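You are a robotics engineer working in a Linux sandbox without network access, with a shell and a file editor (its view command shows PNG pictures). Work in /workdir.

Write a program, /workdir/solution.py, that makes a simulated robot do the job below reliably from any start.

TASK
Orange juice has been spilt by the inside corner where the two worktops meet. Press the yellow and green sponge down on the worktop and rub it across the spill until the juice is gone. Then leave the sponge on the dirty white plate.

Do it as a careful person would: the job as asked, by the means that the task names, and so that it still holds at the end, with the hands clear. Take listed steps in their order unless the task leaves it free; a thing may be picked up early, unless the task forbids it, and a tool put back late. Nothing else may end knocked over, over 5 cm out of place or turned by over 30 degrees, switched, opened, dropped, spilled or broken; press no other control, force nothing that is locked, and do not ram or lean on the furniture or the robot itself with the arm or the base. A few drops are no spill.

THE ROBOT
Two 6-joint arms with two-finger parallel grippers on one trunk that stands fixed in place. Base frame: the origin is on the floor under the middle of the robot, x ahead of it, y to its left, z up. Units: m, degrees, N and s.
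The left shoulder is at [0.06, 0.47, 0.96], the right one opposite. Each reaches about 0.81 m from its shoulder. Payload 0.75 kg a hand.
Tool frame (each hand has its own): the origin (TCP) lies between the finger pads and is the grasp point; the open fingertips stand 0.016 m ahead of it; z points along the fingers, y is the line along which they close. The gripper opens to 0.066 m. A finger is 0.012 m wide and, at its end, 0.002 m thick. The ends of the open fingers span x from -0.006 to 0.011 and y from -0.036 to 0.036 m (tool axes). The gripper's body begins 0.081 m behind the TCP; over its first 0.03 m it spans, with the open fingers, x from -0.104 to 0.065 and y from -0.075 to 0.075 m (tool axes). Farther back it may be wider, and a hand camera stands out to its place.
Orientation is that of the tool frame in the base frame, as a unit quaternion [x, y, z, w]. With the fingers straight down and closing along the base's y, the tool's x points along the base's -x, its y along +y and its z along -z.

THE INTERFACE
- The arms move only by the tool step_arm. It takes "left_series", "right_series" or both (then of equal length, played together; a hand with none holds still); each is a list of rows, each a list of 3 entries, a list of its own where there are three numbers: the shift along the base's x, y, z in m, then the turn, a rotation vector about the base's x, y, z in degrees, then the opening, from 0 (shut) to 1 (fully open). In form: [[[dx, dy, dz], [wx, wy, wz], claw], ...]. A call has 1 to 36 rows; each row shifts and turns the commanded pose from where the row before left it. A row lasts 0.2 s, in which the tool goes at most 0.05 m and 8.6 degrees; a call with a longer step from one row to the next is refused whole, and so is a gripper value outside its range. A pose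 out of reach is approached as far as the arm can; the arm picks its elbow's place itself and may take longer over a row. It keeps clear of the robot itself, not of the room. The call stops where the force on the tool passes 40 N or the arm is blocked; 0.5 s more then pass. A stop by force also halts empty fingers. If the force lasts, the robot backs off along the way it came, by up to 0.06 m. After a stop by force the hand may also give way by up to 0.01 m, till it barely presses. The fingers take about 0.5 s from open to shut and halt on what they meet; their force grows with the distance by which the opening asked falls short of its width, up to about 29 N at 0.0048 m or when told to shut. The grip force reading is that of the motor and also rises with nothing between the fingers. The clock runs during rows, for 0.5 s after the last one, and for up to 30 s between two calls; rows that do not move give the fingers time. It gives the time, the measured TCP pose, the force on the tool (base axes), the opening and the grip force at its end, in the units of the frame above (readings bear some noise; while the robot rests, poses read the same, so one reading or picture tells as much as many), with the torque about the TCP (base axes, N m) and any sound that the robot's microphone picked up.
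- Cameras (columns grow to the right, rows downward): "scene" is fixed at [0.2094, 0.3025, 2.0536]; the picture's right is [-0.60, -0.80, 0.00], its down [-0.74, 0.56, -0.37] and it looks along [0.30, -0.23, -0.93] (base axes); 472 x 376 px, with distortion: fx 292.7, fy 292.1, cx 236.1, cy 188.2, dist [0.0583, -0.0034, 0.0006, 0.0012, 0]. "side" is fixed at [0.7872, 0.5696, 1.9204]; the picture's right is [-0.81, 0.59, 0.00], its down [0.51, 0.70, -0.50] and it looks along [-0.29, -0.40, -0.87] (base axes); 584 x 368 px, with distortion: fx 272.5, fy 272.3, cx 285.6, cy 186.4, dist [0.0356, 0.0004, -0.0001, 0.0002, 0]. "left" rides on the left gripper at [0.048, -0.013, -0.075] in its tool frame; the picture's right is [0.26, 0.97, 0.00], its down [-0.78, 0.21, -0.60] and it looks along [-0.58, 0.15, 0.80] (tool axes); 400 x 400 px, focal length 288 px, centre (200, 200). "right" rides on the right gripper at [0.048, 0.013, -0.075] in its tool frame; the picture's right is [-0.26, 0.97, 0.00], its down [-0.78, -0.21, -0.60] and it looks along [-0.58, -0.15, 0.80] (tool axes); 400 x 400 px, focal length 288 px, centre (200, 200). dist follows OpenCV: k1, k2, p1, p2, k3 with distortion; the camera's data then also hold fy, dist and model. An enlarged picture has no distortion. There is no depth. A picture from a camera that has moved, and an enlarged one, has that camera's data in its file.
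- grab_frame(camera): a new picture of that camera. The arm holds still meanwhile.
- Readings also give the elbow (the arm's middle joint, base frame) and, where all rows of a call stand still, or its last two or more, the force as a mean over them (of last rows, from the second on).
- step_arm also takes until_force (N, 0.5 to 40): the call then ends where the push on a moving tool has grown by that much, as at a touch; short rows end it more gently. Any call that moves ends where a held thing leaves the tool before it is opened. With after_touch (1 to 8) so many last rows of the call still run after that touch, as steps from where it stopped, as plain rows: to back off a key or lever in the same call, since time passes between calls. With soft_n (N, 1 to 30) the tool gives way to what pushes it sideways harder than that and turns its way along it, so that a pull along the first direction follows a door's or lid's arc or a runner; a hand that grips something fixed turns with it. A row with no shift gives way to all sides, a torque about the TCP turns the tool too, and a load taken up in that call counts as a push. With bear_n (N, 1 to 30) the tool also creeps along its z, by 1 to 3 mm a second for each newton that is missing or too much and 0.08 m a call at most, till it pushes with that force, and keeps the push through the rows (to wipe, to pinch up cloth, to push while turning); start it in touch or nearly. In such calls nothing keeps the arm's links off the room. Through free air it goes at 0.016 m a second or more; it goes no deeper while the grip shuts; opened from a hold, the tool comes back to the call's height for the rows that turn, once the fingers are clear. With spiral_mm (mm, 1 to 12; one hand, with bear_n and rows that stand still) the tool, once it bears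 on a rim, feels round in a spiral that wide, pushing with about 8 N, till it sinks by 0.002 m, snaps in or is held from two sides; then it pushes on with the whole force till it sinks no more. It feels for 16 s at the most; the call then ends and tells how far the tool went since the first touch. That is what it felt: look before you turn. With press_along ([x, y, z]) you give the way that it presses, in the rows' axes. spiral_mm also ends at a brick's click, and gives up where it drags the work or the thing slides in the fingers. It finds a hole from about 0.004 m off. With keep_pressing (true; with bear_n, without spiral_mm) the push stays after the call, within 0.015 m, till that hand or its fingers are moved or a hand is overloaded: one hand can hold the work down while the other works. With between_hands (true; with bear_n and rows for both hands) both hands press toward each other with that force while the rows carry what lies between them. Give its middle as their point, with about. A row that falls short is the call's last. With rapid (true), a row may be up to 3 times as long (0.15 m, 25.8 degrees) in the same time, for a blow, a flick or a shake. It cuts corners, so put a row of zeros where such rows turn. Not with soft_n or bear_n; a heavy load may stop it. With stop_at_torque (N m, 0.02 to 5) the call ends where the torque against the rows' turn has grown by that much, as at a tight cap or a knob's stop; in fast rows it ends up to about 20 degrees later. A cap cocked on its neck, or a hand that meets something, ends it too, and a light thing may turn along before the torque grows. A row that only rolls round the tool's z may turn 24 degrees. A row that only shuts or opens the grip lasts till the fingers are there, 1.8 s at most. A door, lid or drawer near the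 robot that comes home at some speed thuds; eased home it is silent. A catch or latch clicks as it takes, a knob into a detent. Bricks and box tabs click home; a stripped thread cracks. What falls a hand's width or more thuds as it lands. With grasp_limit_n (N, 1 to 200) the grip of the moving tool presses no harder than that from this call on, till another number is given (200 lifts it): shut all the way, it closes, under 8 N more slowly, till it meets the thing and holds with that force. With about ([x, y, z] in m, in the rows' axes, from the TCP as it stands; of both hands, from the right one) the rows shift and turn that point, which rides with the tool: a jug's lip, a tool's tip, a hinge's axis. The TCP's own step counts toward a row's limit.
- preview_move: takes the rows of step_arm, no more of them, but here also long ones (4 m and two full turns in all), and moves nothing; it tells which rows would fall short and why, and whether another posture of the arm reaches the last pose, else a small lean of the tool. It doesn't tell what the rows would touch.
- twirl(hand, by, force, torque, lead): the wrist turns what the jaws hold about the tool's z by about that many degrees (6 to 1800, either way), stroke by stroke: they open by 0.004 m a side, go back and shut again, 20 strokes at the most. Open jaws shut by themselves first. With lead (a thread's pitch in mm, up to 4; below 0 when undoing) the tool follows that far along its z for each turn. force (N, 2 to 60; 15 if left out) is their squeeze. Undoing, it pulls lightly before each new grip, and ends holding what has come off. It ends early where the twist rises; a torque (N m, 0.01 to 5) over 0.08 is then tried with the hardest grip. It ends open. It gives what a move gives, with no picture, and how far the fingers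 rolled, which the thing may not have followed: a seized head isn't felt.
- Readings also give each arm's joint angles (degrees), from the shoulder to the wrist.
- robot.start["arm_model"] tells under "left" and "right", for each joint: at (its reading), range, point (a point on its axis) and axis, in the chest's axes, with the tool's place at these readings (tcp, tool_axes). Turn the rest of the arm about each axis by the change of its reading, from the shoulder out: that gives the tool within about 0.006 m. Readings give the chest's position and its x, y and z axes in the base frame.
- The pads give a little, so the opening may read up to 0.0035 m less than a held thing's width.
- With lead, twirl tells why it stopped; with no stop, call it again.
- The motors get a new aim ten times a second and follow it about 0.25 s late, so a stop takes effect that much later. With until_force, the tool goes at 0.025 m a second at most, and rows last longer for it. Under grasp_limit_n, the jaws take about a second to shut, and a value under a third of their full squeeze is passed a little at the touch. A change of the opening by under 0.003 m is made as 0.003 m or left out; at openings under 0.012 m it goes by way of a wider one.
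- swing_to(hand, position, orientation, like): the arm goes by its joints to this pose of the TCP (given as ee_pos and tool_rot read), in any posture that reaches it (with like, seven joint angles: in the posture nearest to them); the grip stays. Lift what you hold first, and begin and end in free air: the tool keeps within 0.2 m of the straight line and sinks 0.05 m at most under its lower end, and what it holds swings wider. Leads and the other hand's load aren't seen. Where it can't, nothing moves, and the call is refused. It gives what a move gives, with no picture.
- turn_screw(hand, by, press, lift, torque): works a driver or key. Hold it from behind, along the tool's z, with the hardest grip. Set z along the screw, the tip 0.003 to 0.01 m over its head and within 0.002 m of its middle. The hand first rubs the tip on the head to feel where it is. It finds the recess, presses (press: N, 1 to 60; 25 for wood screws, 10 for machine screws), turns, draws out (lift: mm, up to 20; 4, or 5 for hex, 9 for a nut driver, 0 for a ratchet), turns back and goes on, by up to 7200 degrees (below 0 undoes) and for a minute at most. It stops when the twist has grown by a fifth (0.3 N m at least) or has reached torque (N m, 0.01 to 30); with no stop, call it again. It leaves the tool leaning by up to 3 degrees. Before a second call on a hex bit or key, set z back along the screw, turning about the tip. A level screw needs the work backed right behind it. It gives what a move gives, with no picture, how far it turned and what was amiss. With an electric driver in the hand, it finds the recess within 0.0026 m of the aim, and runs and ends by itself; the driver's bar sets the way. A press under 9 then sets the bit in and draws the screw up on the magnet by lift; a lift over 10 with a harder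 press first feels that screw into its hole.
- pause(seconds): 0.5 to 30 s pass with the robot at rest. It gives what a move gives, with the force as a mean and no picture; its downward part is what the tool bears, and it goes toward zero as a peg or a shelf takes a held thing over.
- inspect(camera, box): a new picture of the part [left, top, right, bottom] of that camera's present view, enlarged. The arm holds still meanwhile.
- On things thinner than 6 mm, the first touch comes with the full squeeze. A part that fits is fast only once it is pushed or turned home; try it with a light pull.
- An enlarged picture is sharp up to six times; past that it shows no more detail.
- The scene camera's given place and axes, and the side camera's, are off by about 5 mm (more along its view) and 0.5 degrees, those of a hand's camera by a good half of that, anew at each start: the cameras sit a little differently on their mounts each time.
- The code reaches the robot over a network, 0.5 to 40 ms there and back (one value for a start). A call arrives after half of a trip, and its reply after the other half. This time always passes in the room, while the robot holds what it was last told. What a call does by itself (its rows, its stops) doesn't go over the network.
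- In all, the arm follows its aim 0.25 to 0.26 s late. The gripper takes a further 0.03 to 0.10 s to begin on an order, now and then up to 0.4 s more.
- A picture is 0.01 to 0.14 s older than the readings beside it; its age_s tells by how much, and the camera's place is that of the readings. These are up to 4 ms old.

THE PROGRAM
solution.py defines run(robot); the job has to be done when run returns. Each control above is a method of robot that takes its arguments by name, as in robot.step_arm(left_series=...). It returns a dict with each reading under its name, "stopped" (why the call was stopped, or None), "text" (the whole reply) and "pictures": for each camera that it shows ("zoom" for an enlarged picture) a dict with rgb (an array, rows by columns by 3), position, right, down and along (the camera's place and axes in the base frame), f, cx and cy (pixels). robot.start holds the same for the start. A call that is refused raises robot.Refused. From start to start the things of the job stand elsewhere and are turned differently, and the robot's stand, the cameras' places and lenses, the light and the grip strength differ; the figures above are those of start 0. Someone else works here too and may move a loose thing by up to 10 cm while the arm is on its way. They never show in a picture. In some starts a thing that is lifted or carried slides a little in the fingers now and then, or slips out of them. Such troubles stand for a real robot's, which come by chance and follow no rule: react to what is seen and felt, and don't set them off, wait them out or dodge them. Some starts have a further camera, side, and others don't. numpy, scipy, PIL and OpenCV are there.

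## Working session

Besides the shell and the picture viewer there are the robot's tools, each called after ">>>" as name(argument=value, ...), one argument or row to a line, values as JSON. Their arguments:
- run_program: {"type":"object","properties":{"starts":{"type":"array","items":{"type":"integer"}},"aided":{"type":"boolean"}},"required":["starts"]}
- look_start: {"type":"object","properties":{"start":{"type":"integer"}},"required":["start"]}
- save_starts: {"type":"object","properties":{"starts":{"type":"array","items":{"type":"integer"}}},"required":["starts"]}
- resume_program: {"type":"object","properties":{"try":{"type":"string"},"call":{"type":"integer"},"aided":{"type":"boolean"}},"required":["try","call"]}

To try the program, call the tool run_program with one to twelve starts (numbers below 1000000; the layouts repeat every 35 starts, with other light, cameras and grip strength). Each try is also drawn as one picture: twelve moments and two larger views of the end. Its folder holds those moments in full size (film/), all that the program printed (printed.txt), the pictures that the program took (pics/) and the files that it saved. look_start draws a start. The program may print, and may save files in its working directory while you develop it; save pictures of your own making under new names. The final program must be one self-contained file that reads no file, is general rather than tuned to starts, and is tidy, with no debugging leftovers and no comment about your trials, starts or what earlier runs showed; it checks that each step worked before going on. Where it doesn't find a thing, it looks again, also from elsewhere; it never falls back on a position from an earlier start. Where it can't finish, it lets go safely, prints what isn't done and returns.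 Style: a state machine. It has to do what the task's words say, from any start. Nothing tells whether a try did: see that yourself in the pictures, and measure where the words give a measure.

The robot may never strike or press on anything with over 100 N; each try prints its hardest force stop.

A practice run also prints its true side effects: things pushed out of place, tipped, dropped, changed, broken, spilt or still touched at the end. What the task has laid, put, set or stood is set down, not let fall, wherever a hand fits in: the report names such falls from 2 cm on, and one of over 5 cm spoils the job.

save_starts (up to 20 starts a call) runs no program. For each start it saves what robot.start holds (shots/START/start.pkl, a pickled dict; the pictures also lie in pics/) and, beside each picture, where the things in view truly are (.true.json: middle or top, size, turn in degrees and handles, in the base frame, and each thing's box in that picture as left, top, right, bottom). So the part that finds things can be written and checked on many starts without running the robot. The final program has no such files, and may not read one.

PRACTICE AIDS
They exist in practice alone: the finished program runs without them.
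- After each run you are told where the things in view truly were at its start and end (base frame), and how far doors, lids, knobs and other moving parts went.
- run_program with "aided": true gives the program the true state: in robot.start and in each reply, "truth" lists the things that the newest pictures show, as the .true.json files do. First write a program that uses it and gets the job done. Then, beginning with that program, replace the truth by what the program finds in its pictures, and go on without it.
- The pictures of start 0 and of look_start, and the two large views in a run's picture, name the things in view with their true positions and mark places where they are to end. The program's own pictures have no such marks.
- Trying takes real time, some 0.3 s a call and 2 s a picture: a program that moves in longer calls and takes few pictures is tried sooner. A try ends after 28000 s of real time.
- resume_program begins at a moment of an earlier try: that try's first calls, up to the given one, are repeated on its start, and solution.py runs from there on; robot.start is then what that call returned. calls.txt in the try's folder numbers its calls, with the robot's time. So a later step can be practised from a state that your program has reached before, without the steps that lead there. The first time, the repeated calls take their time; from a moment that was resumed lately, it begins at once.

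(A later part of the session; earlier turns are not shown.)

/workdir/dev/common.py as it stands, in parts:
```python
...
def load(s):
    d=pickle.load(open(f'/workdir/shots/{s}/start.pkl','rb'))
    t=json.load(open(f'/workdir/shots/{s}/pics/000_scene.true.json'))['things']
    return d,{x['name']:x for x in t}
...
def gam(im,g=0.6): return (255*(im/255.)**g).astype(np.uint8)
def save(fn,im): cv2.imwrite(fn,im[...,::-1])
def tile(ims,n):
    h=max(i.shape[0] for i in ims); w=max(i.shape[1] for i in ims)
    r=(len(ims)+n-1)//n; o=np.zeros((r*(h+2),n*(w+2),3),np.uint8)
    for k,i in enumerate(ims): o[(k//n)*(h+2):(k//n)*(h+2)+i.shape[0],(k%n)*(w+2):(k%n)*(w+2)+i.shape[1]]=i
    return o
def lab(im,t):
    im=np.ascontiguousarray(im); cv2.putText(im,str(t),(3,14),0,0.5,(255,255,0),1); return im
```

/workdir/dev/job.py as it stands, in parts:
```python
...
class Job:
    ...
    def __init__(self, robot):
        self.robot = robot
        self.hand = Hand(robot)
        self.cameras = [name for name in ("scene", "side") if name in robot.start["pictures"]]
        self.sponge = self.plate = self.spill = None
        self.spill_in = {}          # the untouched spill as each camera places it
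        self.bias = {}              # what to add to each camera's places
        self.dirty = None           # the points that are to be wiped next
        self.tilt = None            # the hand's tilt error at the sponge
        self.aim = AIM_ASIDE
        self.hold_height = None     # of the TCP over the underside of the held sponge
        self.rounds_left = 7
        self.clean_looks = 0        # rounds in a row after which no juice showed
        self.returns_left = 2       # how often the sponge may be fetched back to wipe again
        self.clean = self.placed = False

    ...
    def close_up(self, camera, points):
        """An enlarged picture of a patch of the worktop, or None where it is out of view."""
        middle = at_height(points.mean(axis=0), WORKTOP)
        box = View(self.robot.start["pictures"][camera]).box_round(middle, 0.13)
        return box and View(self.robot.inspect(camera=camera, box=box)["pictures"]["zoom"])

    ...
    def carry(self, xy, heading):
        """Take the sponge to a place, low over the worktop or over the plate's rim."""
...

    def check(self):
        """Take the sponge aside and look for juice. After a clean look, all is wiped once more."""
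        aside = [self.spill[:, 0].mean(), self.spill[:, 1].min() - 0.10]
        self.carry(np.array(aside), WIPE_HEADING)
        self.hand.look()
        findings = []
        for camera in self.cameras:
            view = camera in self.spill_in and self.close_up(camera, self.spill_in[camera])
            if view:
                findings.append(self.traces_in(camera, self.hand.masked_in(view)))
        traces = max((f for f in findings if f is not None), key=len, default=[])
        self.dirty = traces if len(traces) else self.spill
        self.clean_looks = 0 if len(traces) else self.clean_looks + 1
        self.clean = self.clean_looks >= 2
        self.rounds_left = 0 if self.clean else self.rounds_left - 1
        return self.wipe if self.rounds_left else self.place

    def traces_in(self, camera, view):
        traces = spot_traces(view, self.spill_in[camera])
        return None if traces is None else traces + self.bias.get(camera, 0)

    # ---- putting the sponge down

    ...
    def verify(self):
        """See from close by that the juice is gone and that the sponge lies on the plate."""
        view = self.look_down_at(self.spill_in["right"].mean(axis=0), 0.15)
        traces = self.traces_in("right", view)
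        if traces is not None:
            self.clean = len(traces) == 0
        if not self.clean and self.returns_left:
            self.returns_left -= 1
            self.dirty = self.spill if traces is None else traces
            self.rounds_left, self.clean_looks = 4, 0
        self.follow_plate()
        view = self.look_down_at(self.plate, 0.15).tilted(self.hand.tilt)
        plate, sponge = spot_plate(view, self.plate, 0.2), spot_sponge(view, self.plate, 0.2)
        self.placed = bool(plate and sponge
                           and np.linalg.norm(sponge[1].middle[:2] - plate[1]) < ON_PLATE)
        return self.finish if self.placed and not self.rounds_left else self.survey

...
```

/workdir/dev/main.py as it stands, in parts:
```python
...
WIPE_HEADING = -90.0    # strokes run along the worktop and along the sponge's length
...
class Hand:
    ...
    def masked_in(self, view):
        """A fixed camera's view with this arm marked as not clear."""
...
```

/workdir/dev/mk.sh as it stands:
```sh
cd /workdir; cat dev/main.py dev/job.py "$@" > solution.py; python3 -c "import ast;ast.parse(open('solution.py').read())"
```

```bash
cd /workdir; cat dev/trace2.py dev/vl.py dev/brief.py; grep -n "spot_traces\|==\|pic " runs/014_start9/log.txt | sed -n 1,140p | cut -c1-170
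```

```text
import sys; sys.path.insert(0,'/workdir/dev')
from trace_try import *
def capsule_mask(view, a, b, r, mask):
    for p in np.linspace(a,b,12):
        c=view.project(p); rad=r*view.focal[0]/max((p-view.position)@view.axes[2],0.05)
        cv2.circle(mask,(int(np.clip(c[0],-1e5,1e5)),int(np.clip(c[1],-1e5,1e5))),int(rad),1,-1)
def hide_arm(v,rd):
    tcp=np.array(rd['right_ee_pos']); R=Rotation.from_quat(rd['right_tool_rot'])
    pts=[np.array([0.06,-0.47,0.96]),np.array(rd['right_elbow']),tcp+R.apply([0,0,-0.2]),tcp+R.apply([0,0,-0.09])]
    m=np.zeros(v.clear.shape,np.uint8)
    for a,b in zip(pts,pts[1:]): capsule_mask(v,a,b,0.075,m)
    v.clear=m==0
def ex2(view, spill, mode):
    middle=spill.mean(axis=0)
    top=TopView(view,middle,0.11,WORKTOP,0.001)
    red,green,blue=cv2.split(cv2.GaussianBlur(top.rgb,(0,0),2.5))
    warmth=(red-blue)/(red+blue+8)
    wet=np.zeros(top.seen.shape,np.uint8)
    cv2.fillConvexPoly(wet,cv2.convexHull(((spill-top.origin)/top.cell)[:,::-1].astype(np.int32)),1)
    zone=top.grown(wet,0.015)
    ring=top.grown(wet,0.045)&~zone&top.seen
    if ring.sum()<3000: return None
    whitish=(blue>2.2*np.percentile(blue[ring],35)+10)&(warmth<0.1)
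    greenish=green-(red+blue)/2>0.15*green+3
    bare=top.seen&~top.grown(whitish|greenish,0.006)
    ring&=bare
    terms=np.dstack([np.ones_like(warmth),top.xy-middle]+([np.log(blue+4)] if mode else []))
    plain=ring
    for _ in range(4):
        k=np.linalg.lstsq(terms[plain],warmth[plain],rcond=None)[0]
        ex=warmth-terms@k
        plain=ring&(np.abs(ex)<3*np.median(np.abs(ex[ring]))+0.002)
    return top,ex,zone,bare,ring,k
if __name__=='__main__':
    out=[]
    for spec in sys.argv[2:]:
        r,idx=spec.split(':'); L=pickle.load(open('runs/'+r+'/log.pkl','rb'))
        for i in map(int,idx.split(',')):
            e=L[i]; v=viewof(e); pts=e['spill_in'].get(e['cam'],e['spill'])
            if e['cam']!='right': hide_arm(v,e['reading'])
            col=[]
            for mode in (0,1):
                res=ex2(v,pts,mode)
                if res is None: col=[np.zeros((220,220,3),np.uint8)]*3; break
                top,ex,zone,bare,ring,k=res
                if mode==0: col.append(C.lab(C.gam(np.clip(top.rgb,0,255))[::-1,::-1],f"{r[9:]}:{i} {e['cam']}"))
                g=np.repeat(np.clip(ex*1500+100,0,255).astype(np.uint8)[...,None],3,2)
                g[~bare]=(0,0,120); g[zone&~morph(zone,cv2.MORPH_ERODE,3)]=(255,0,0)
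                z=np.sort(ex[zone&bare]); 
                col.append(C.lab(g[::-1,::-1],f"{z[-40] if len(z)>40 else -1:.3f} r{np.percentile(ex[ring],99):.3f} k{k[-1]:.2f}"))
            out.append(np.vstack(col))
    C.save('/workdir/dev/a.png',C.tile(out,int(sys.argv[1])))
import sys; sys.path.insert(0,'/workdir/dev')
from common import *
L=pickle.load(open(sys.argv[1]+'/log.pkl','rb'))
idx=[int(i) for i in sys.argv[3:]] or range(len(L))
def rs(im,h=300):
    s=h/max(im.shape[:2]); return cv2.resize(im,None,fx=s,fy=s,interpolation=cv2.INTER_AREA)
save('/workdir/dev/a.png',tile([lab(gam(rs(L[i]['pic']['rgb'],330)),f"{i} {L[i]['tag']}") for i in idx],int(sys.argv[2])))
import sys,re,glob
for pat in sys.argv[1:]:
  for r in sorted(glob.glob('/workdir/runs/'+pat),key=lambda x:int(x.split('start')[-1])):
    out=[]
    for l in open(r+'/log.txt'):
        l=l.strip()
        if l.startswith('=='): w=l.split(); out.append(f"{w[1]}@{w[2][1:].split('.')[0]}/{w[4]}")
        elif l.startswith('ROLL'): out.append('r'+l.split()[1])
        elif l.startswith('match_spill'): out.append(re.sub(r'\s+',' ',l[12:]))
        elif l.startswith('spot_traces'): out.append(l.split()[1])
        elif l.startswith('fit_camera_mount None'): out.append('nomount')
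        elif re.search('slipped|held up|Giving|Not done|Done|Traceback|Error',l): out.append('\n    !'+l[:130]+'\n   ')
        elif 'stopped' in l or 'thud' in l: out.append('\n    ?'+l[:190]+'\n   ')
    print(r.split('/')[-1],' '.join(out))
1:== survey t0.0 pic 0
3:  . pic 0 true sponge [0.47, -0.41, 0.916] 0.932 rel [-0.103  0.362  0.215] [[0.442, -0.194, 0.91]]
4:  . pic 1 true sponge [0.47, -0.41, 0.916] 0.932 rel [-0.103  0.362  0.215] [[0.442, -0.194, 0.91]]
11:  . pic 2 true sponge [0.47, -0.41, 0.916] 0.932 rel [-0.103  0.362  0.215] [[0.442, -0.194, 0.91]]
13:  . pic 3 true sponge [0.47, -0.41, 0.916] 0.932 rel [-0.103  0.362  0.215] [[0.442, -0.194, 0.91]]
15:== calibrate t6.3 pic 4
17:  . pic 4 true sponge [0.47, -0.41, 0.916] 0.932 rel [-0.092 -0.215  0.07 ] [[0.442, -0.194, 0.91]]
19:== map_spill t10.6 pic 5
23:  . pic 5 true sponge [0.47, -0.41, 0.916] 0.932 rel [-0.062  0.147  0.147] [[0.442, -0.194, 0.91]]
27:  . pic 6 true sponge [0.47, -0.41, 0.916] 0.932 rel [0.149 0.009 0.009] [[0.442, -0.194, 0.91]]
29:== align t20.2 pic 7
34:  . pic 7 true sponge [0.47, -0.41, 0.916] 0.932 rel [-0.056 -0.008  0.14 ] [[0.442, -0.194, 0.91]]
40:  . pic 8 true sponge [0.47, -0.41, 0.916] 0.932 rel [-0.022 -0.008  0.077] [[0.442, -0.194, 0.91]]
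43:  . pic 9 true sponge [0.47, -0.41, 0.916] 0.932 rel [-0.006 -0.003  0.052] [[0.442, -0.194, 0.91]]
46:  . pic 10 true sponge [0.47, -0.41, 0.916] 0.932 rel [ 0.007 -0.001  0.04 ] [[0.442, -0.194, 0.91]]
48:== straddle t29.5 pic 11
51:  . pic 11 true sponge [0.47, -0.41, 0.916] 0.932 rel [ 0.008 -0.     0.019] [[0.442, -0.194, 0.91]]
54:== grasp t31.3 pic 12
59:== wipe t36.7 pic 12
60:  . pic 12 true sponge [0.47, -0.408, 0.927] 0.943 rel [0.005 0.002 0.008] [[0.442, -0.194, 0.91]]
61:  . pic 13 true sponge [0.47, -0.408, 0.927] 0.943 rel [0.005 0.002 0.008] [[0.442, -0.194, 0.91]]
72:== check t69.9 pic 14
77:  . pic 14 true sponge [0.454, -0.707, 0.938] 0.957 rel [0.003 0.    0.004] [[0.442, -0.194, 0.91]]
78:  . pic 15 true sponge [0.453, -0.707, 0.938] 0.957 rel [ 0.003 -0.001  0.004] [[0.442, -0.194, 0.91]]
79:  spot_traces n389 (array([ 0.4073, -0.6238]), array([ 0.4613, -0.5508]))
80:  . pic 16 true sponge [0.453, -0.707, 0.938] 0.957 rel [ 0.003 -0.001  0.004] [[0.442, -0.194, 0.91]]
81:  spot_traces n659 (array([ 0.4101, -0.5722]), array([ 0.5071, -0.5142]))
82:== wipe t74.8 pic 17
83:  . pic 17 true sponge [0.453, -0.707, 0.938] 0.956 rel [ 0.003 -0.001  0.004] [[0.442, -0.194, 0.91]]
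84:  . pic 18 true sponge [0.453, -0.707, 0.937] 0.956 rel [ 0.003 -0.001  0.005] [[0.442, -0.194, 0.91]]
93:== check t98.9 pic 19
98:  . pic 19 true sponge [0.455, -0.707, 0.941] 0.96 rel [ 0.003 -0.     0.004] [[0.442, -0.194, 0.91]]
99:  . pic 20 true sponge [0.455, -0.707, 0.941] 0.96 rel [ 0.003 -0.     0.004] [[0.442, -0.194, 0.91]]
100:  spot_traces n72 (array([ 0.4533, -0.6248]), array([ 0.4623, -0.6158]))
101:  . pic 21 true sponge [0.455, -0.708, 0.941] 0.96 rel [ 0.002 -0.     0.004] [[0.442, -0.194, 0.91]]
102:  spot_traces n391 (array([ 0.4901, -0.5472]), array([ 0.5071, -0.5142]))
103:== wipe t103.7 pic 22
104:  . pic 22 true sponge [0.455, -0.708, 0.941] 0.96 rel [ 0.002 -0.     0.004] [[0.442, -0.194, 0.91]]
105:  . pic 23 true sponge [0.455, -0.708, 0.941] 0.96 rel [ 0.002 -0.     0.004] [[0.442, -0.194, 0.91]]
112:== check t114.0 pic 24
117:  . pic 24 true sponge [0.454, -0.707, 0.939] 0.958 rel [ 0.003 -0.     0.004] [[0.442, -0.194, 0.91]]
118:  . pic 25 true sponge [0.454, -0.707, 0.939] 0.958 rel [ 0.003 -0.     0.004] [[0.442, -0.194, 0.91]]
119:  spot_traces n96 (array([ 0.4533, -0.6258]), array([ 0.4693, -0.6158]))
120:  . pic 26 true sponge [0.455, -0.707, 0.939] 0.958 rel [0.003 0.001 0.004] [[0.442, -0.194, 0.91]]
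121:  spot_traces n345 (array([ 0.4921, -0.5472]), array([ 0.5071, -0.5142]))
122:== wipe t118.8 pic 27
123:  . pic 27 true sponge [0.455, -0.707, 0.939] 0.958 rel [0.003 0.001 0.004] [[0.442, -0.194, 0.91]]
124:  . pic 28 true sponge [0.455, -0.707, 0.939] 0.958 rel [0.003 0.001 0.004] [[0.442, -0.194, 0.91]]
130:== check t128.5 pic 29
136:  . pic 29 true sponge [0.454, -0.707, 0.942] 0.96 rel [ 0.003 -0.     0.004] [[0.442, -0.194, 0.91]]
137:  . pic 30 true sponge [0.454, -0.707, 0.942] 0.96 rel [ 0.003 -0.     0.004] [[0.442, -0.194, 0.91]]
138:  spot_traces n69 (array([ 0.4553, -0.6248]), array([ 0.4633, -0.6158]))
139:  . pic 31 true sponge [0.454, -0.707, 0.942] 0.96 rel [ 0.003 -0.     0.004] [[0.442, -0.194, 0.91]]
140:  spot_traces n369 (array([ 0.4911, -0.5472]), array([ 0.5071, -0.5142]))
141:== wipe t134.3 pic 32
142:  . pic 32 true sponge [0.454, -0.707, 0.942] 0.961 rel [ 0.003 -0.     0.004] [[0.442, -0.194, 0.91]]
143:  . pic 33 true sponge [0.454, -0.707, 0.942] 0.961 rel [ 0.003 -0.     0.004] [[0.442, -0.194, 0.91]]
149:== check t143.8 pic 34
154:  . pic 34 true sponge [0.454, -0.707, 0.94] 0.959 rel [ 0.003 -0.     0.004] [[0.442, -0.194, 0.91]]
155:  . pic 35 true sponge [0.454, -0.707, 0.94] 0.959 rel [ 0.003 -0.     0.004] [[0.442, -0.194, 0.91]]
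156:  spot_traces n84 (array([ 0.4533, -0.6248]), array([ 0.4643, -0.6148]))
157:  . pic 36 true sponge [0.454, -0.707, 0.94] 0.959 rel [ 0.003 -0.     0.004] [[0.442, -0.194, 0.91]]
158:  spot_traces n414 (array([ 0.4901, -0.5482]), array([ 0.5071, -0.5142]))
159:== wipe t148.7 pic 37
160:  . pic 37 true sponge [0.454, -0.707, 0.94] 0.959 rel [ 0.003 -0.     0.004] [[0.442, -0.194, 0.91]]
161:  . pic 38 true sponge [0.454, -0.707, 0.94] 0.959 rel [ 0.003 -0.     0.004] [[0.442, -0.194, 0.91]]
168:== check t158.9 pic 39
173:  . pic 39 true sponge [0.455, -0.707, 0.94] 0.959 rel [ 0.002 -0.     0.004] [[0.442, -0.194, 0.91]]
174:  . pic 40 true sponge [0.455, -0.707, 0.94] 0.959 rel [ 0.002 -0.     0.004] [[0.442, -0.194, 0.91]]
175:  spot_traces n68 (array([ 0.4533, -0.6248]), array([ 0.4623, -0.6158]))
176:  . pic 41 true sponge [0.455, -0.707, 0.94] 0.959 rel [ 0.002 -0.     0.004] [[0.442, -0.194, 0.91]]
177:  spot_traces n427 (array([ 0.4901, -0.5482]), array([ 0.5071, -0.5132]))
178:== wipe t164.1 pic 42
179:  . pic 42 true sponge [0.455, -0.707, 0.94] 0.959 rel [ 0.002 -0.     0.004] [[0.442, -0.194, 0.91]]
180:  . pic 43 true sponge [0.455, -0.707, 0.94] 0.959 rel [ 0.002 -0.     0.004] [[0.442, -0.194, 0.91]]
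186:== check t173.6 pic 44
192:  . pic 44 true sponge [0.453, -0.707, 0.939] 0.958 rel [ 0.003 -0.     0.003] [[0.442, -0.194, 0.91]]
193:  . pic 45 true sponge [0.453, -0.707, 0.939] 0.958 rel [ 0.003 -0.     0.003] [[0.442, -0.194, 0.91]]
194:  spot_traces n90 (array([ 0.4513, -0.6268]), array([ 0.4623, -0.6158]))
195:  . pic 46 true sponge [0.453, -0.707, 0.938] 0.957 rel [ 0.003 -0.     0.004] [[0.442, -0.194, 0.91]]
196:  spot_traces n408 (array([ 0.4901, -0.5482]), array([ 0.5071, -0.5142]))
197:== place t179.1 pic 47
198:  . pic 47 true sponge [0.453, -0.707, 0.938] 0.957 rel [ 0.003 -0.     0.004] [[0.442, -0.194, 0.91]]
199:  . pic 48 true sponge [0.453, -0.707, 0.938] 0.957 rel [ 0.003 -0.     0.004] [[0.442, -0.194, 0.91]]
207:  . pic 49 true sponge [0.432, -0.174, 0.952] 0.97 rel [0.005 0.006 0.008] [[0.442, -0.194, 0.91]]
208:  . pic 50 true sponge [0.432, -0.173, 0.952] 0.97 rel [0.005 0.007 0.008] [[0.442, -0.194, 0.91]]
216:  . pic 51 true sponge [0.432, -0.174, 0.922] 0.939 rel [0.014 0.004 0.041] [[0.442, -0.194, 0.91]]
220:== verify t195.7 pic 52
223:  . pic 52 true sponge [0.432, -0.174, 0.922] 0.939 rel [-0.021  0.381  0.133] [[0.442, -0.194, 0.91]]
224:  spot_traces n0 
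225:  . pic 53 true sponge [0.432, -0.174, 0.922] 0.939 rel [-0.021  0.381  0.133] [[0.442, -0.194, 0.91]]
226:  . pic 54 true sponge [0.432, -0.174, 0.922] 0.939 rel [-0.021  0.381  0.133] [[0.442, -0.194, 0.91]]
230:  . pic 55 true sponge [0.432, -0.174, 0.922] 0.939 rel [-0.048  0.013  0.123] [[0.442, -0.194, 0.91]]
233:== finish t203.0 pic 56
```

```bash
cd /workdir; python3 dev/trace2.py 6 014_start9:2,3,20,21,46,52; cp dev/a.png dev/b.png; python3 dev/vl.py runs/014_start9 4 2 3 5 20 21 46 52 55
```

```text
(no output)
```

View /workdir/dev/b.png

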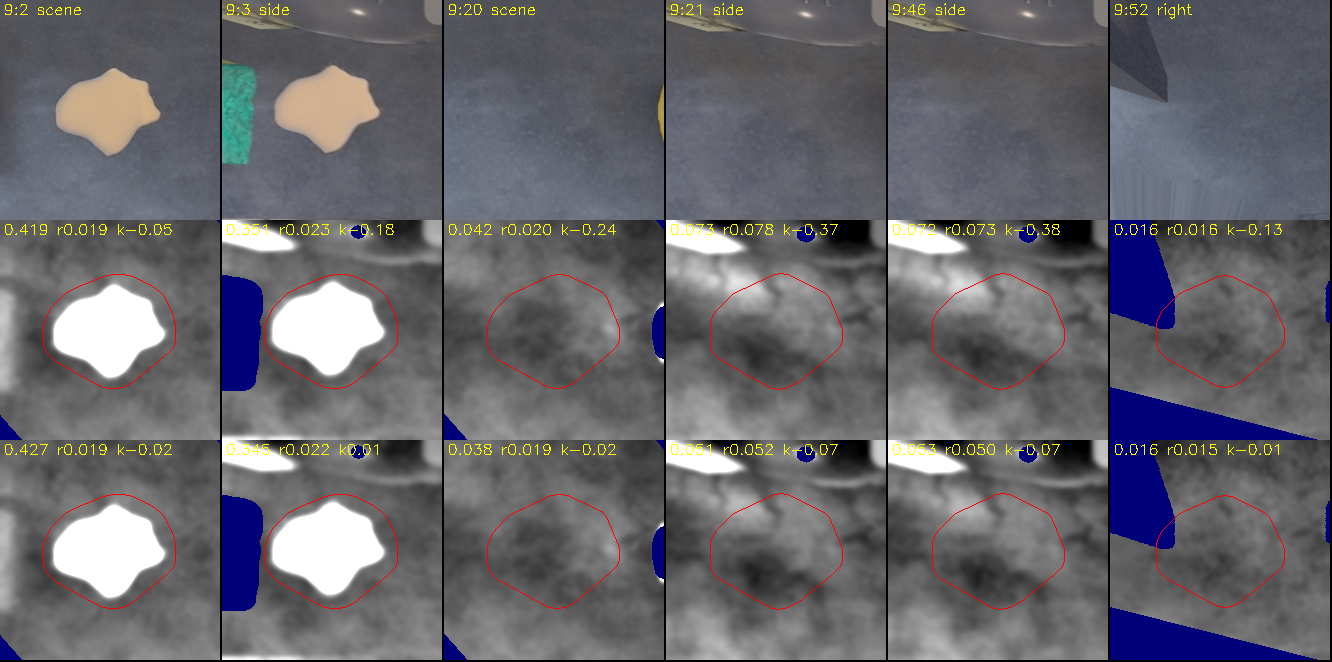

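View /workdir/dev/a.png

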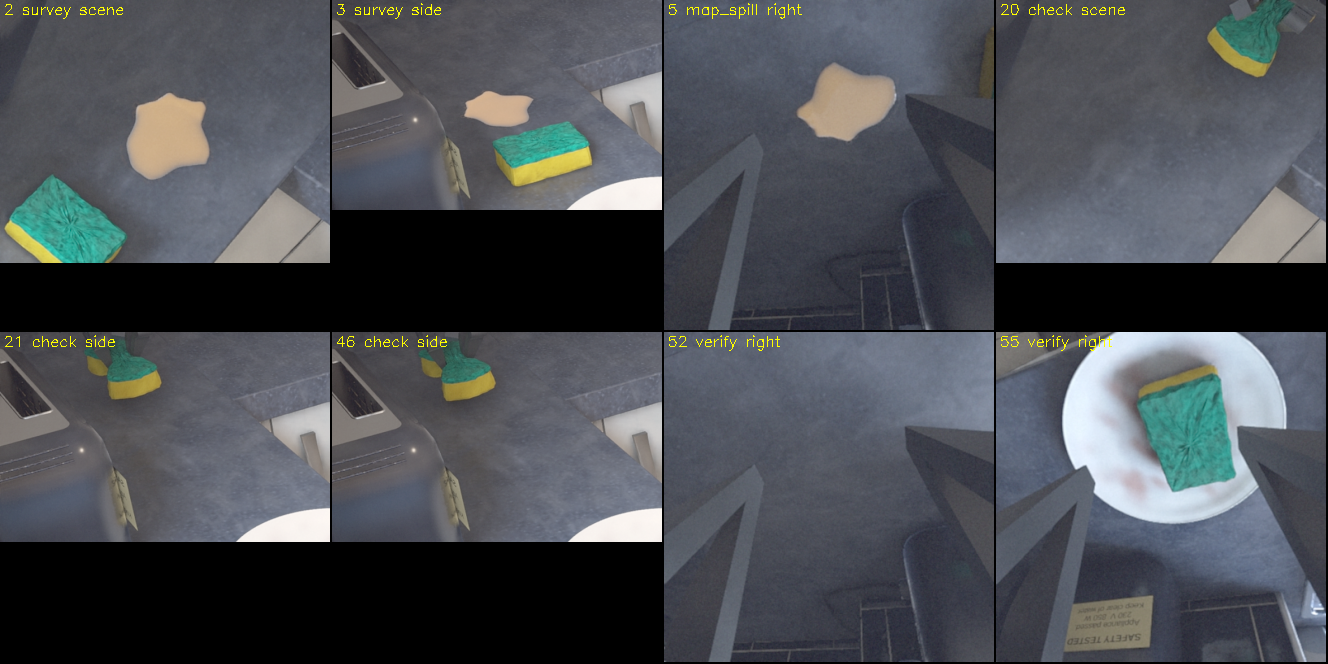

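```bash
cd /workdir; python3 - <<'E'
p='dev/job.py'; s=open(p).read()
old=s[s.index("    def check(self):"):s.index("    def traces_in(")]
new='''    def check(self):
        """Take the sponge aside and look for juice. After a clean look, all is wiped once more.

        A tint that wiping doesn't lessen may be a reflection; 'verify' judges it from close by.
        """
        aside = [self.spill[:, 0].mean(), self.spill[:, 1].min() - 0.10]
        self.carry(np.array(aside), WIPE_HEADING)
        findings = []
        for camera in self.cameras:
            view = camera in self.spill_in and self.close_up(camera, self.spill_in[camera])
            if view:
                findings.append(self.traces_in(camera, self.hand.masked_in(view)))
        traces = max((f for f in findings if f is not None), key=len, default=[])
        if 0 < len(traces) < 0.8 * self.least_traces:
            self.dirty, self.least_traces, self.clean_looks = traces, len(traces), 0
        else:
            self.dirty, self.clean_looks = self.spill, self.clean_looks + 1
        self.clean = self.clean_looks >= 2 and len(traces) == 0
        self.rounds_left = 0 if self.clean_looks >= 2 else self.rounds_left - 1
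        return self.wipe if self.rounds_left else self.place

'''
s=s.replace(old,new)
s=s.replace("""        self.clean_looks = 0        # rounds in a row after which no juice showed
""","""        self.least_traces = np.inf  # the fewest dirty points seen after a round
        self.clean_looks = 0        # rounds in a row after which no juice showed
""")
s=s.replace("""            self.rounds_left, self.clean_looks = 4, 0
""","""            self.rounds_left, self.least_traces, self.clean_looks = 4, np.inf, 0
""")
open(p,'w').write(s)
E
sh dev/mk.sh dev/hooks.py; python3 - <<'E'
import pickle,glob
for d in sorted(glob.glob('/workdir/shots/*'),key=lambda x:int(x.split('/')[-1])):
    s=pickle.load(open(d+'/start.pkl','rb')); print(d.split('/')[-1], 'side' in s['pictures'], end='; ')
E
```

```text
0 True; 1 True; 2 True; 3 True; 4 True; 5 True; 6 True; 7 True; 8 True; 9 True; 10 True; 11 True; 12 True; 13 True; 14 True; 15 True; 16 True; 17 True; 18 True; 19 True; 20 True; 21 True; 22 True; 23 True; 24 True; 25 True; 26 True; 27 True; 28 True; 29 True; 30 True; 31 True; 32 True; 33 True; 34 True; 
```

>>> run_program(
  starts=[11,12,13,14,16,17,18,19,20,21,23,24],
  aided=true,
)

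```text
start 11: the program ran to its end; ended at 158 s after 103 calls; force stops 0; side effects: none; picture: runs/015_start11/film.png
truly, at the start (base frame, m): scouring sponge middle [0.47, -0.41, 0.916]; side plate middle [0.434, -0.182, 0.91], turned 9.0 degrees; dish rack middle [0.654, 0.132, 0.943], turned -90.0 degrees; waste knob middle [0.449, 0.451, 0.91], turned to 70.0 degrees (shut 0.0, open 70.0)
truly, at the end (base frame, m): scouring sponge middle [0.432, -0.193, 0.922]; side plate middle [0.434, -0.182, 0.91], turned 9.0 degrees; tea towel middle [0.02, -0.908, 0.902], its own corners [[-0.147, -0.794, 0.901], [-0.145, -0.799, 0.902], [-0.138, -0.798, 0.904], [-0.134, -0.798, 0.906]], 26% lying open; waste knob middle [0.449, 0.451, 0.91], turned to 70.0 degrees (shut 0.0, open 70.0)
truly, parts that move: waste knob turns from 0 (shut) to 70 (open) degrees: 70 at the start, 70 to 70 on the way, 70 at the end; toaster lever slides from 0 (shut) to 56 (open) mm: -0 at the start, -0 to -0 on the way, -0 at the end; browning dial turns from 0 (shut) to 240 (open) degrees: 60 at the start, 60 to 60 on the way, 60 at the end; right pan cupboard door turns from 0 (shut) to 88 (open) degrees: 0 at the start, 0 to 0 on the way, 0 at the end

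start 12: the program ran to its end; ended at 163 s after 103 calls; force stops 0; side effects: none; picture: runs/015_start12/film.png
truly, at the start (base frame, m): scouring sponge middle [0.47, -0.41, 0.916]; side plate middle [0.461, -0.225, 0.91], turned -108.0 degrees; dish rack middle [0.654, 0.131, 0.943], turned -90.0 degrees
truly, at the end (base frame, m): scouring sponge middle [0.463, -0.224, 0.922]; side plate middle [0.461, -0.225, 0.91], turned -108.0 degrees; tea towel middle [0.02, -0.908, 0.902], its own corners [[-0.147, -0.794, 0.901], [-0.145, -0.799, 0.902], [-0.139, -0.798, 0.904], [-0.134, -0.798, 0.906]], 26% lying open; waste knob middle [0.449, 0.451, 0.91], turned to 70.0 degrees (shut 0.0, open 70.0)
truly, parts that move: waste knob turns from 0 (shut) to 70 (open) degrees: 70 at the start, 70 to 70 on the way, 70 at the end; toaster lever slides from 0 (shut) to 56 (open) mm: -0 at the start, -0 to -0 on the way, -0 at the end; browning dial turns from 0 (shut) to 240 (open) degrees: 60 at the start, 60 to 60 on the way, 60 at the end; right pan cupboard door turns from 0 (shut) to 88 (open) degrees: 0 at the start, 0 to 0 on the way, 0 at the end

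start 13: the program ran to its end; ended at 164 s after 102 calls; force stops 0; side effects: none; picture: runs/015_start13/film.png
truly, at the start (base frame, m): scouring sponge middle [0.47, -0.46, 0.916]; side plate middle [0.451, -0.217, 0.91], turned 103.0 degrees; dish rack middle [0.654, 0.082, 0.943], turned -90.0 degrees; waste knob middle [0.449, 0.401, 0.91], turned to 70.0 degrees (shut 0.0, open 70.0)
truly, at the end (base frame, m): scouring sponge middle [0.447, -0.22, 0.922]; side plate middle [0.451, -0.217, 0.91], turned 103.0 degrees; waste knob middle [0.449, 0.401, 0.91], turned to 70.0 degrees (shut 0.0, open 70.0); tea towel middle [0.02, -0.958, 0.902], its own corners [[-0.147, -0.844, 0.901], [-0.145, -0.849, 0.902], [-0.138, -0.848, 0.904], [-0.134, -0.848, 0.906]], 26% lying open
truly, parts that move: waste knob turns from 0 (shut) to 70 (open) degrees: 70 at the start, 70 to 70 on the way, 70 at the end; toaster lever slides from 0 (shut) to 56 (open) mm: -0 at the start, -0 to -0 on the way, -0 at the end; browning dial turns from 0 (shut) to 240 (open) degrees: 60 at the start, 60 to 60 on the way, 60 at the end; right pan cupboard door turns from 0 (shut) to 88 (open) degrees: 0 at the start, 0 to 0 on the way, 0 at the end

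start 14: the program ran to its end; ended at 177 s after 112 calls; force stops 0; side effects: none; picture: runs/015_start14/film.png
truly, at the start (base frame, m): scouring sponge middle [0.37, -0.41, 0.916]; side plate middle [0.37, -0.143, 0.91], turned -3.0 degrees; dish rack middle [0.554, 0.132, 0.943], turned -90.0 degrees; waste knob middle [0.349, 0.451, 0.91], turned to 70.0 degrees (shut 0.0, open 70.0); toaster middle [0.582, -0.395, 0.993], turned -90.0 degrees
truly, at the end (base frame, m): scouring sponge middle [0.36, -0.129, 0.922]; side plate middle [0.37, -0.143, 0.91], turned -3.0 degrees; waste knob middle [0.349, 0.451, 0.91], turned to 70.0 degrees (shut 0.0, open 70.0); tea towel middle [-0.08, -0.908, 0.902], its own corners [[-0.247, -0.794, 0.901], [-0.245, -0.799, 0.902], [-0.238, -0.798, 0.904], [-0.234, -0.798, 0.906]], 26% lying open; dish rack middle [0.554, 0.132, 0.943], turned -90.0 degrees
truly, parts that move: waste knob turns from 0 (shut) to 70 (open) degrees: 70 at the start, 70 to 70 on the way, 70 at the end; toaster lever slides from 0 (shut) to 56 (open) mm: -0 at the start, -0 to -0 on the way, -0 at the end; browning dial turns from 0 (shut) to 240 (open) degrees: 60 at the start, 60 to 60 on the way, 60 at the end

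start 16: the program ran to its end; ended at 155 s after 104 calls; force stops 0; side effects: none; picture: runs/015_start16/film.png
truly, at the start (base frame, m): scouring sponge middle [0.47, -0.41, 0.916]; side plate middle [0.453, -0.231, 0.91], turned -146.0 degrees; dish rack middle [0.654, 0.131, 0.943], turned -90.0 degrees
truly, at the end (base frame, m): scouring sponge middle [0.439, -0.221, 0.922]; side plate middle [0.453, -0.231, 0.91], turned -146.0 degrees; tea towel middle [0.02, -0.908, 0.902], its own corners [[-0.147, -0.794, 0.901], [-0.145, -0.799, 0.902], [-0.139, -0.798, 0.904], [-0.134, -0.798, 0.906]], 26% lying open; waste knob middle [0.449, 0.451, 0.91], turned to 70.0 degrees (shut 0.0, open 70.0)
truly, parts that move: waste knob turns from 0 (shut) to 70 (open) degrees: 70 at the start, 70 to 70 on the way, 70 at the end; toaster lever slides from 0 (shut) to 56 (open) mm: -0 at the start, -0 to -0 on the way, -0 at the end; browning dial turns from 0 (shut) to 240 (open) degrees: 60 at the start, 60 to 60 on the way, 60 at the end; right pan cupboard door turns from 0 (shut) to 88 (open) degrees: 0 at the start, 0 to 0 on the way, 0 at the end

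start 17: the program ran to its end; ended at 153 s after 99 calls; force stops 0; side effects: none; picture: runs/015_start17/film.png
truly, at the start (base frame, m): scouring sponge middle [0.47, -0.41, 0.916]; side plate middle [0.449, -0.227, 0.91], turned -138.0 degrees; toaster middle [0.682, -0.395, 0.993], turned -90.0 degrees; dish rack middle [0.654, 0.132, 0.943], turned -90.0 degrees; toaster lever middle [0.682, -0.446, 1.011], slid to -0.0 (shut 0.0, open 0.056); waste knob middle [0.449, 0.451, 0.91], turned to 70.0 degrees (shut 0.0, open 70.0)
truly, at the end (base frame, m): scouring sponge middle [0.449, -0.245, 0.922]; side plate middle [0.449, -0.227, 0.91], turned -138.0 degrees; tea towel middle [0.02, -0.908, 0.902], its own corners [[-0.147, -0.794, 0.901], [-0.145, -0.799, 0.902], [-0.138, -0.798, 0.904], [-0.134, -0.798, 0.906]], 26% lying open; waste knob middle [0.449, 0.451, 0.91], turned to 70.0 degrees (shut 0.0, open 70.0)
truly, parts that move: toaster lever slides from 0 (shut) to 56 (open) mm: -0 at the start, -0 to -0 on the way, -0 at the end; waste knob turns from 0 (shut) to 70 (open) degrees: 70 at the start, 70 to 70 on the way, 70 at the end; browning dial turns from 0 (shut) to 240 (open) degrees: 60 at the start, 60 to 60 on the way, 60 at the end; right pan cupboard door turns from 0 (shut) to 88 (open) degrees: 0 at the start, 0 to 0 on the way, 0 at the end

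start 18: the program ran to its end; ended at 156 s after 100 calls; force stops 0; side effects: none; picture: runs/015_start18/film.png
truly, at the start (base frame, m): scouring sponge middle [0.47, -0.41, 0.916]; side plate middle [0.452, -0.179, 0.91], turned -157.0 degrees; dish rack middle [0.654, 0.131, 0.943], turned -90.0 degrees; toaster middle [0.682, -0.395, 0.993], turned -90.0 degrees
truly, at the end (base frame, m): scouring sponge middle [0.456, -0.18, 0.922]; side plate middle [0.452, -0.179, 0.91], turned -157.0 degrees; tea towel middle [0.02, -0.908, 0.902], its own corners [[-0.147, -0.794, 0.901], [-0.145, -0.799, 0.902], [-0.139, -0.798, 0.904], [-0.134, -0.798, 0.906]], 26% lying open; waste knob middle [0.449, 0.451, 0.91], turned to 70.0 degrees (shut 0.0, open 70.0)
truly, parts that move: waste knob turns from 0 (shut) to 70 (open) degrees: 70 at the start, 70 to 70 on the way, 70 at the end; toaster lever slides from 0 (shut) to 56 (open) mm: -0 at the start, -0 to -0 on the way, -0 at the end; browning dial turns from 0 (shut) to 240 (open) degrees: 60 at the start, 60 to 60 on the way, 60 at the end; right pan cupboard door turns from 0 (shut) to 88 (open) degrees: 0 at the start, 0 to 0 on the way, 0 at the end

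start 19: the program ran to its end; ended at 194 s after 140 calls; force stops 0; side effects: none; picture: runs/015_start19/film.png
truly, at the start (base frame, m): scouring sponge middle [0.42, -0.41, 0.916]; side plate middle [0.43, -0.224, 0.91], turned -177.0 degrees; dish rack middle [0.604, 0.132, 0.943], turned -90.0 degrees; toaster middle [0.632, -0.395, 0.993], turned -90.0 degrees; waste knob middle [0.399, 0.451, 0.91], turned to 70.0 degrees (shut 0.0, open 70.0); toaster lever middle [0.632, -0.446, 1.011], slid to -0.0 (shut 0.0, open 0.056)
truly, at the end (base frame, m): scouring sponge middle [0.423, -0.209, 0.922]; side plate middle [0.43, -0.224, 0.91], turned -177.0 degrees; waste knob middle [0.399, 0.451, 0.91], turned to 70.0 degrees (shut 0.0, open 70.0); tea towel middle [-0.03, -0.908, 0.902], its own corners [[-0.197, -0.794, 0.901], [-0.195, -0.799, 0.902], [-0.188, -0.798, 0.904], [-0.184, -0.798, 0.906]], 26% lying open
truly, parts that move: waste knob turns from 0 (shut) to 70 (open) degrees: 70 at the start, 70 to 70 on the way, 70 at the end; toaster lever slides from 0 (shut) to 56 (open) mm: -0 at the start, -0 to -0 on the way, -0 at the end; browning dial turns from 0 (shut) to 240 (open) degrees: 60 at the start, 60 to 60 on the way, 60 at the end; right pan cupboard door turns from 0 (shut) to 88 (open) degrees: 0 at the start, 0 to 0 on the way, 0 at the end

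start 20: the program ran to its end; ended at 159 s after 103 calls; force stops 0; side effects: none; picture: runs/015_start20/film.png
truly, at the start (base frame, m): scouring sponge middle [0.42, -0.41, 0.916]; side plate middle [0.41, -0.172, 0.91], turned 106.0 degrees; dish rack middle [0.604, 0.132, 0.943], turned -90.0 degrees; waste knob middle [0.399, 0.451, 0.91], turned to 70.0 degrees (shut 0.0, open 70.0)
truly, at the end (base frame, m): scouring sponge middle [0.409, -0.175, 0.922]; side plate middle [0.41, -0.172, 0.91], turned 106.0 degrees; waste knob middle [0.399, 0.451, 0.91], turned to 70.0 degrees (shut 0.0, open 70.0); tea towel middle [-0.03, -0.908, 0.902], its own corners [[-0.197, -0.794, 0.901], [-0.195, -0.799, 0.902], [-0.188, -0.798, 0.904], [-0.184, -0.798, 0.906]], 26% lying open
truly, parts that move: waste knob turns from 0 (shut) to 70 (open) degrees: 70 at the start, 70 to 70 on the way, 70 at the end; toaster lever slides from 0 (shut) to 56 (open) mm: -0 at the start, -0 to -0 on the way, -0 at the end; browning dial turns from 0 (shut) to 240 (open) degrees: 60 at the start, 60 to 60 on the way, 60 at the end; right pan cupboard door turns from 0 (shut) to 88 (open) degrees: 0 at the start, 0 to 0 on the way, 0 at the end

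start 21: the program ran to its end; ended at 162 s after 102 calls; force stops 0; side effects: none; picture: runs/015_start21/film.png
truly, at the start (base frame, m): scouring sponge middle [0.47, -0.41, 0.916]; side plate middle [0.433, -0.249, 0.91], turned 83.0 degrees; dish rack middle [0.654, 0.131, 0.943], turned -90.0 degrees; toaster middle [0.682, -0.395, 0.993], turned -90.0 degrees; toaster lever middle [0.682, -0.447, 1.011], slid to -0.0 (shut 0.0, open 0.056)
truly, at the end (base frame, m): scouring sponge middle [0.43, -0.245, 0.922]; side plate middle [0.433, -0.249, 0.91], turned 83.0 degrees; tea towel middle [0.02, -0.908, 0.902], its own corners [[-0.147, -0.794, 0.901], [-0.145, -0.799, 0.902], [-0.139, -0.798, 0.904], [-0.134, -0.798, 0.906]], 26% lying open; waste knob middle [0.449, 0.451, 0.91], turned to 70.0 degrees (shut 0.0, open 70.0)
truly, parts that move: toaster lever slides from 0 (shut) to 56 (open) mm: -0 at the start, -0 to -0 on the way, -0 at the end; waste knob turns from 0 (shut) to 70 (open) degrees: 70 at the start, 70 to 70 on the way, 70 at the end; browning dial turns from 0 (shut) to 240 (open) degrees: 60 at the start, 60 to 60 on the way, 60 at the end; right pan cupboard door turns from 0 (shut) to 88 (open) degrees: 0 at the start, 0 to 0 on the way, 0 at the end

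start 23: the program ran to its end; ended at 160 s after 106 calls; force stops 0; side effects: none; picture: runs/015_start23/film.png
truly, at the start (base frame, m): scouring sponge middle [0.42, -0.41, 0.916]; side plate middle [0.421, -0.26, 0.91], turned 89.0 degrees; dish rack middle [0.604, 0.132, 0.943], turned -90.0 degrees; toaster middle [0.632, -0.395, 0.993], turned -90.0 degrees; waste knob middle [0.399, 0.451, 0.91], turned to 70.0 degrees (shut 0.0, open 70.0)
truly, at the end (base frame, m): scouring sponge middle [0.415, -0.253, 0.922]; side plate middle [0.421, -0.26, 0.91], turned 89.0 degrees; waste knob middle [0.399, 0.451, 0.91], turned to 70.0 degrees (shut 0.0, open 70.0); tea towel middle [-0.03, -0.908, 0.902], its own corners [[-0.197, -0.794, 0.901], [-0.195, -0.799, 0.902], [-0.188, -0.798, 0.904], [-0.184, -0.798, 0.906]], 26% lying open
truly, parts that move: waste knob turns from 0 (shut) to 70 (open) degrees: 70 at the start, 70 to 70 on the way, 70 at the end; browning dial turns from 0 (shut) to 240 (open) degrees: 60 at the start, 60 to 60 on the way, 60 at the end; toaster lever slides from 0 (shut) to 56 (open) mm: -0 at the start, -0 to -0 on the way, -0 at the end; right pan cupboard door turns from 0 (shut) to 88 (open) degrees: 0 at the start, 0 to 0 on the way, 0 at the end

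start 24: the program ran to its end; ended at 153 s after 102 calls; force stops 0; side effects: none; picture: runs/015_start24/film.png
truly, at the start (base frame, m): scouring sponge middle [0.47, -0.41, 0.916]; side plate middle [0.479, -0.254, 0.91], turned -98.0 degrees; toaster middle [0.682, -0.395, 0.993], turned -90.0 degrees; dish rack middle [0.654, 0.132, 0.943], turned -90.0 degrees; toaster lever middle [0.682, -0.446, 1.011], slid to -0.0 (shut 0.0, open 0.056)
truly, at the end (base frame, m): scouring sponge middle [0.478, -0.256, 0.922]; side plate middle [0.479, -0.254, 0.91], turned -99.0 degrees; tea towel middle [0.02, -0.908, 0.902], its own corners [[-0.147, -0.794, 0.901], [-0.145, -0.799, 0.902], [-0.138, -0.798, 0.904], [-0.134, -0.798, 0.906]], 26% lying open; waste knob middle [0.449, 0.451, 0.91], turned to 70.0 degrees (shut 0.0, open 70.0)
truly, parts that move: toaster lever slides from 0 (shut) to 56 (open) mm: -0 at the start, -0 to -0 on the way, -0 at the end; waste knob turns from 0 (shut) to 70 (open) degrees: 70 at the start, 70 to 70 on the way, 70 at the end; browning dial turns from 0 (shut) to 240 (open) degrees: 60 at the start, 60 to 60 on the way, 60 at the end; right pan cupboard door turns from 0 (shut) to 88 (open) degrees: 0 at the start, 0 to 0 on the way, 0 at the end
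```

```bash
cd /workdir; python3 dev/brief.py '015_start*'
```

```text
015_start11 survey@0/0 calibrate@6/4 map_spill@10/5 [-0.004 0. ] align@20/7 straddle@30/12 r0.0 grasp@32/13 wipe@37/13 check@69/15 n478 None wipe@74/17 check@86/19 n0 None wipe@91/21 check@124/23 n0 None place@129/25 r0.0 verify@145/30 n0 finish@153/34 
    !Done: the juice is gone and the sponge lies on the plate.
   
015_start12 survey@0/0 calibrate@6/4 map_spill@10/5 [-0.006 0. ] align@19/7 straddle@28/11 r0.3 grasp@30/12 wipe@35/12 check@68/14 n612 n81 wipe@73/16 check@93/18 n0 n0 wipe@98/20 check@130/22 n0 n0 place@135/24 r0.0 verify@152/29 n0 finish@159/33 
    !Done: the juice is gone and the sponge lies on the plate.
   
015_start13 survey@0/0 calibrate@6/4 map_spill@10/5 [-0.002 0.002] align@19/7 straddle@29/11 r0.3 grasp@31/12 wipe@35/12 check@67/14 n462 n482 wipe@72/16 check@94/18 n0 n0 wipe@99/20 check@131/22 n0 n0 place@136/24 r0.3 verify@152/29 n0 finish@160/33 
    !Done: the juice is gone and the sponge lies on the plate.
   
015_start14 survey@0/0 calibrate@6/4 map_spill@11/5 [-0.002 -0.002] align@20/7 straddle@29/11 r0.2 grasp@31/12 wipe@36/12 check@69/14 n259 n348 wipe@74/16 check@92/18 n0 n33 wipe@96/20 check@106/22 n0 n48 wipe@111/24 check@143/26 n0 n47 place@148/28 r2.1 verify@164/33 n0 finish@172/37 
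    !Done: the juice is gone and the sponge lies on the plate.
   
015_start16 survey@0/0 calibrate@6/4 map_spill@10/5 [-0.002 -0.006] align@19/7 straddle@29/11 r0.2 grasp@31/12 wipe@37/12 check@71/14 n281 n103 wipe@76/16 check@87/18 n0 n0 wipe@91/20 check@123/22 n0 n0 place@128/24 r1.3 verify@144/29 n0 finish@151/33 
    !Done: the juice is gone and the sponge lies on the plate.
   
015_start17 survey@0/0 calibrate@6/4 map_spill@10/5 [0.004 0.006] align@19/7 straddle@30/11 r-0.2 grasp@31/12 wipe@37/12 check@69/14 n259 wipe@74/15 check@84/17 n0 wipe@89/18 check@121/20 n0 place@126/21 r0.1 verify@142/26 n0 finish@149/30 
    !Done: the juice is gone and the sponge lies on the plate.
   
015_start18 survey@0/0 calibrate@6/4 map_spill@10/5 [-0.004 0. ] align@19/7 straddle@29/11 r-0.3 grasp@31/12 wipe@35/12 check@68/14 n576 n609 wipe@73/16 check@84/18 n0 n0 wipe@89/20 check@121/22 n0 n0 place@126/24 r0.2 verify@143/29 n0 finish@151/33 
    !Done: the juice is gone and the sponge lies on the plate.
   
015_start19 survey@0/0 calibrate@6/4 map_spill@10/5 [-0.004 -0.01 ] align@19/7 straddle@29/11 r-2.3 r0.3 align@33/13 straddle@40/17 r0.3 grasp@42/18 wipe@47/18 check@79/20 n453 None wipe@84/22 check@102/24 n38 None wipe@107/26 check@116/28 n42 None wipe@120/30 check@152/32 n0 None place@157/34 r-19.4 r1.1 verify@183/40 n0 finish@190/44 
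    !Done: the juice is gone and the sponge lies on the plate.
   
015_start20 survey@0/0 calibrate@6/4 map_spill@11/5 [-0.004 0. ] align@21/7 straddle@30/11 r-0.1 grasp@32/12 wipe@37/12 check@71/14 n419 n475 wipe@76/16 check@87/18 n0 n0 wipe@92/20 check@124/22 n0 n0 place@129/24 r-0.7 verify@147/29 n0 finish@155/33 
    !Done: the juice is gone and the sponge lies on the plate.
   
015_start21 survey@0/0 calibrate@5/4 map_spill@10/5 [-0.002 -0.004] align@19/7 straddle@29/11 r0.2 grasp@31/12 wipe@36/12 check@69/14 n513 n536 wipe@74/16 check@92/18 n0 n0 wipe@97/20 check@130/22 n0 n0 place@135/24 r0.5 verify@152/29 n0 finish@158/33 
    !Done: the juice is gone and the sponge lies on the plate.
   
015_start23 survey@0/0 calibrate@5/4 map_spill@10/5 [ 0.008 -0.004] align@18/7 straddle@30/13 r-0.0 grasp@32/14 wipe@38/14 check@73/16 n101 n167 wipe@79/18 check@88/20 n0 n0 wipe@93/22 check@127/24 n0 n0 place@133/26 r1.1 verify@150/31 n0 finish@156/35 
    !Done: the juice is gone and the sponge lies on the plate.
   
015_start24 survey@0/0 calibrate@6/4 map_spill@10/5 [0.002 0.004] align@18/7 straddle@28/11 r0.1 grasp@30/12 wipe@34/12 check@67/14 n656 None wipe@72/16 check@83/18 n0 None wipe@88/20 check@122/22 n0 None place@126/24 r0.5 verify@142/29 n0 finish@149/33 
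    !Done: the juice is gone and the sponge lies on the plate.
   
```

```bash
cd /workdir; cat > dev/sheet.py <<'E'
import sys,glob; sys.path.insert(0,'/workdir/dev')
from common import *
out=[]
for pat in sys.argv[2:]:
  for r in sorted(glob.glob('/workdir/runs/'+pat),key=lambda x:int(x.split('start')[-1])):
    L=pickle.load(open(r+'/log.pkl','rb'))
    a=[e for e in L if e['tag']=='map_spill right'][0]; v=[e for e in L if e['tag']=='verify right'][-2:]
    col=[lab(gam(cv2.resize(e['pic']['rgb'][:300,50:350],(200,200),interpolation=cv2.INTER_AREA)),r.split('_')[-1]) for e in [a]+v]
    out.append(np.vstack(col))
save('/workdir/dev/a.png',tile(out,int(sys.argv[1])))
E
python3 dev/sheet.py 6 '015_start*'
```

```text
(no output)
```

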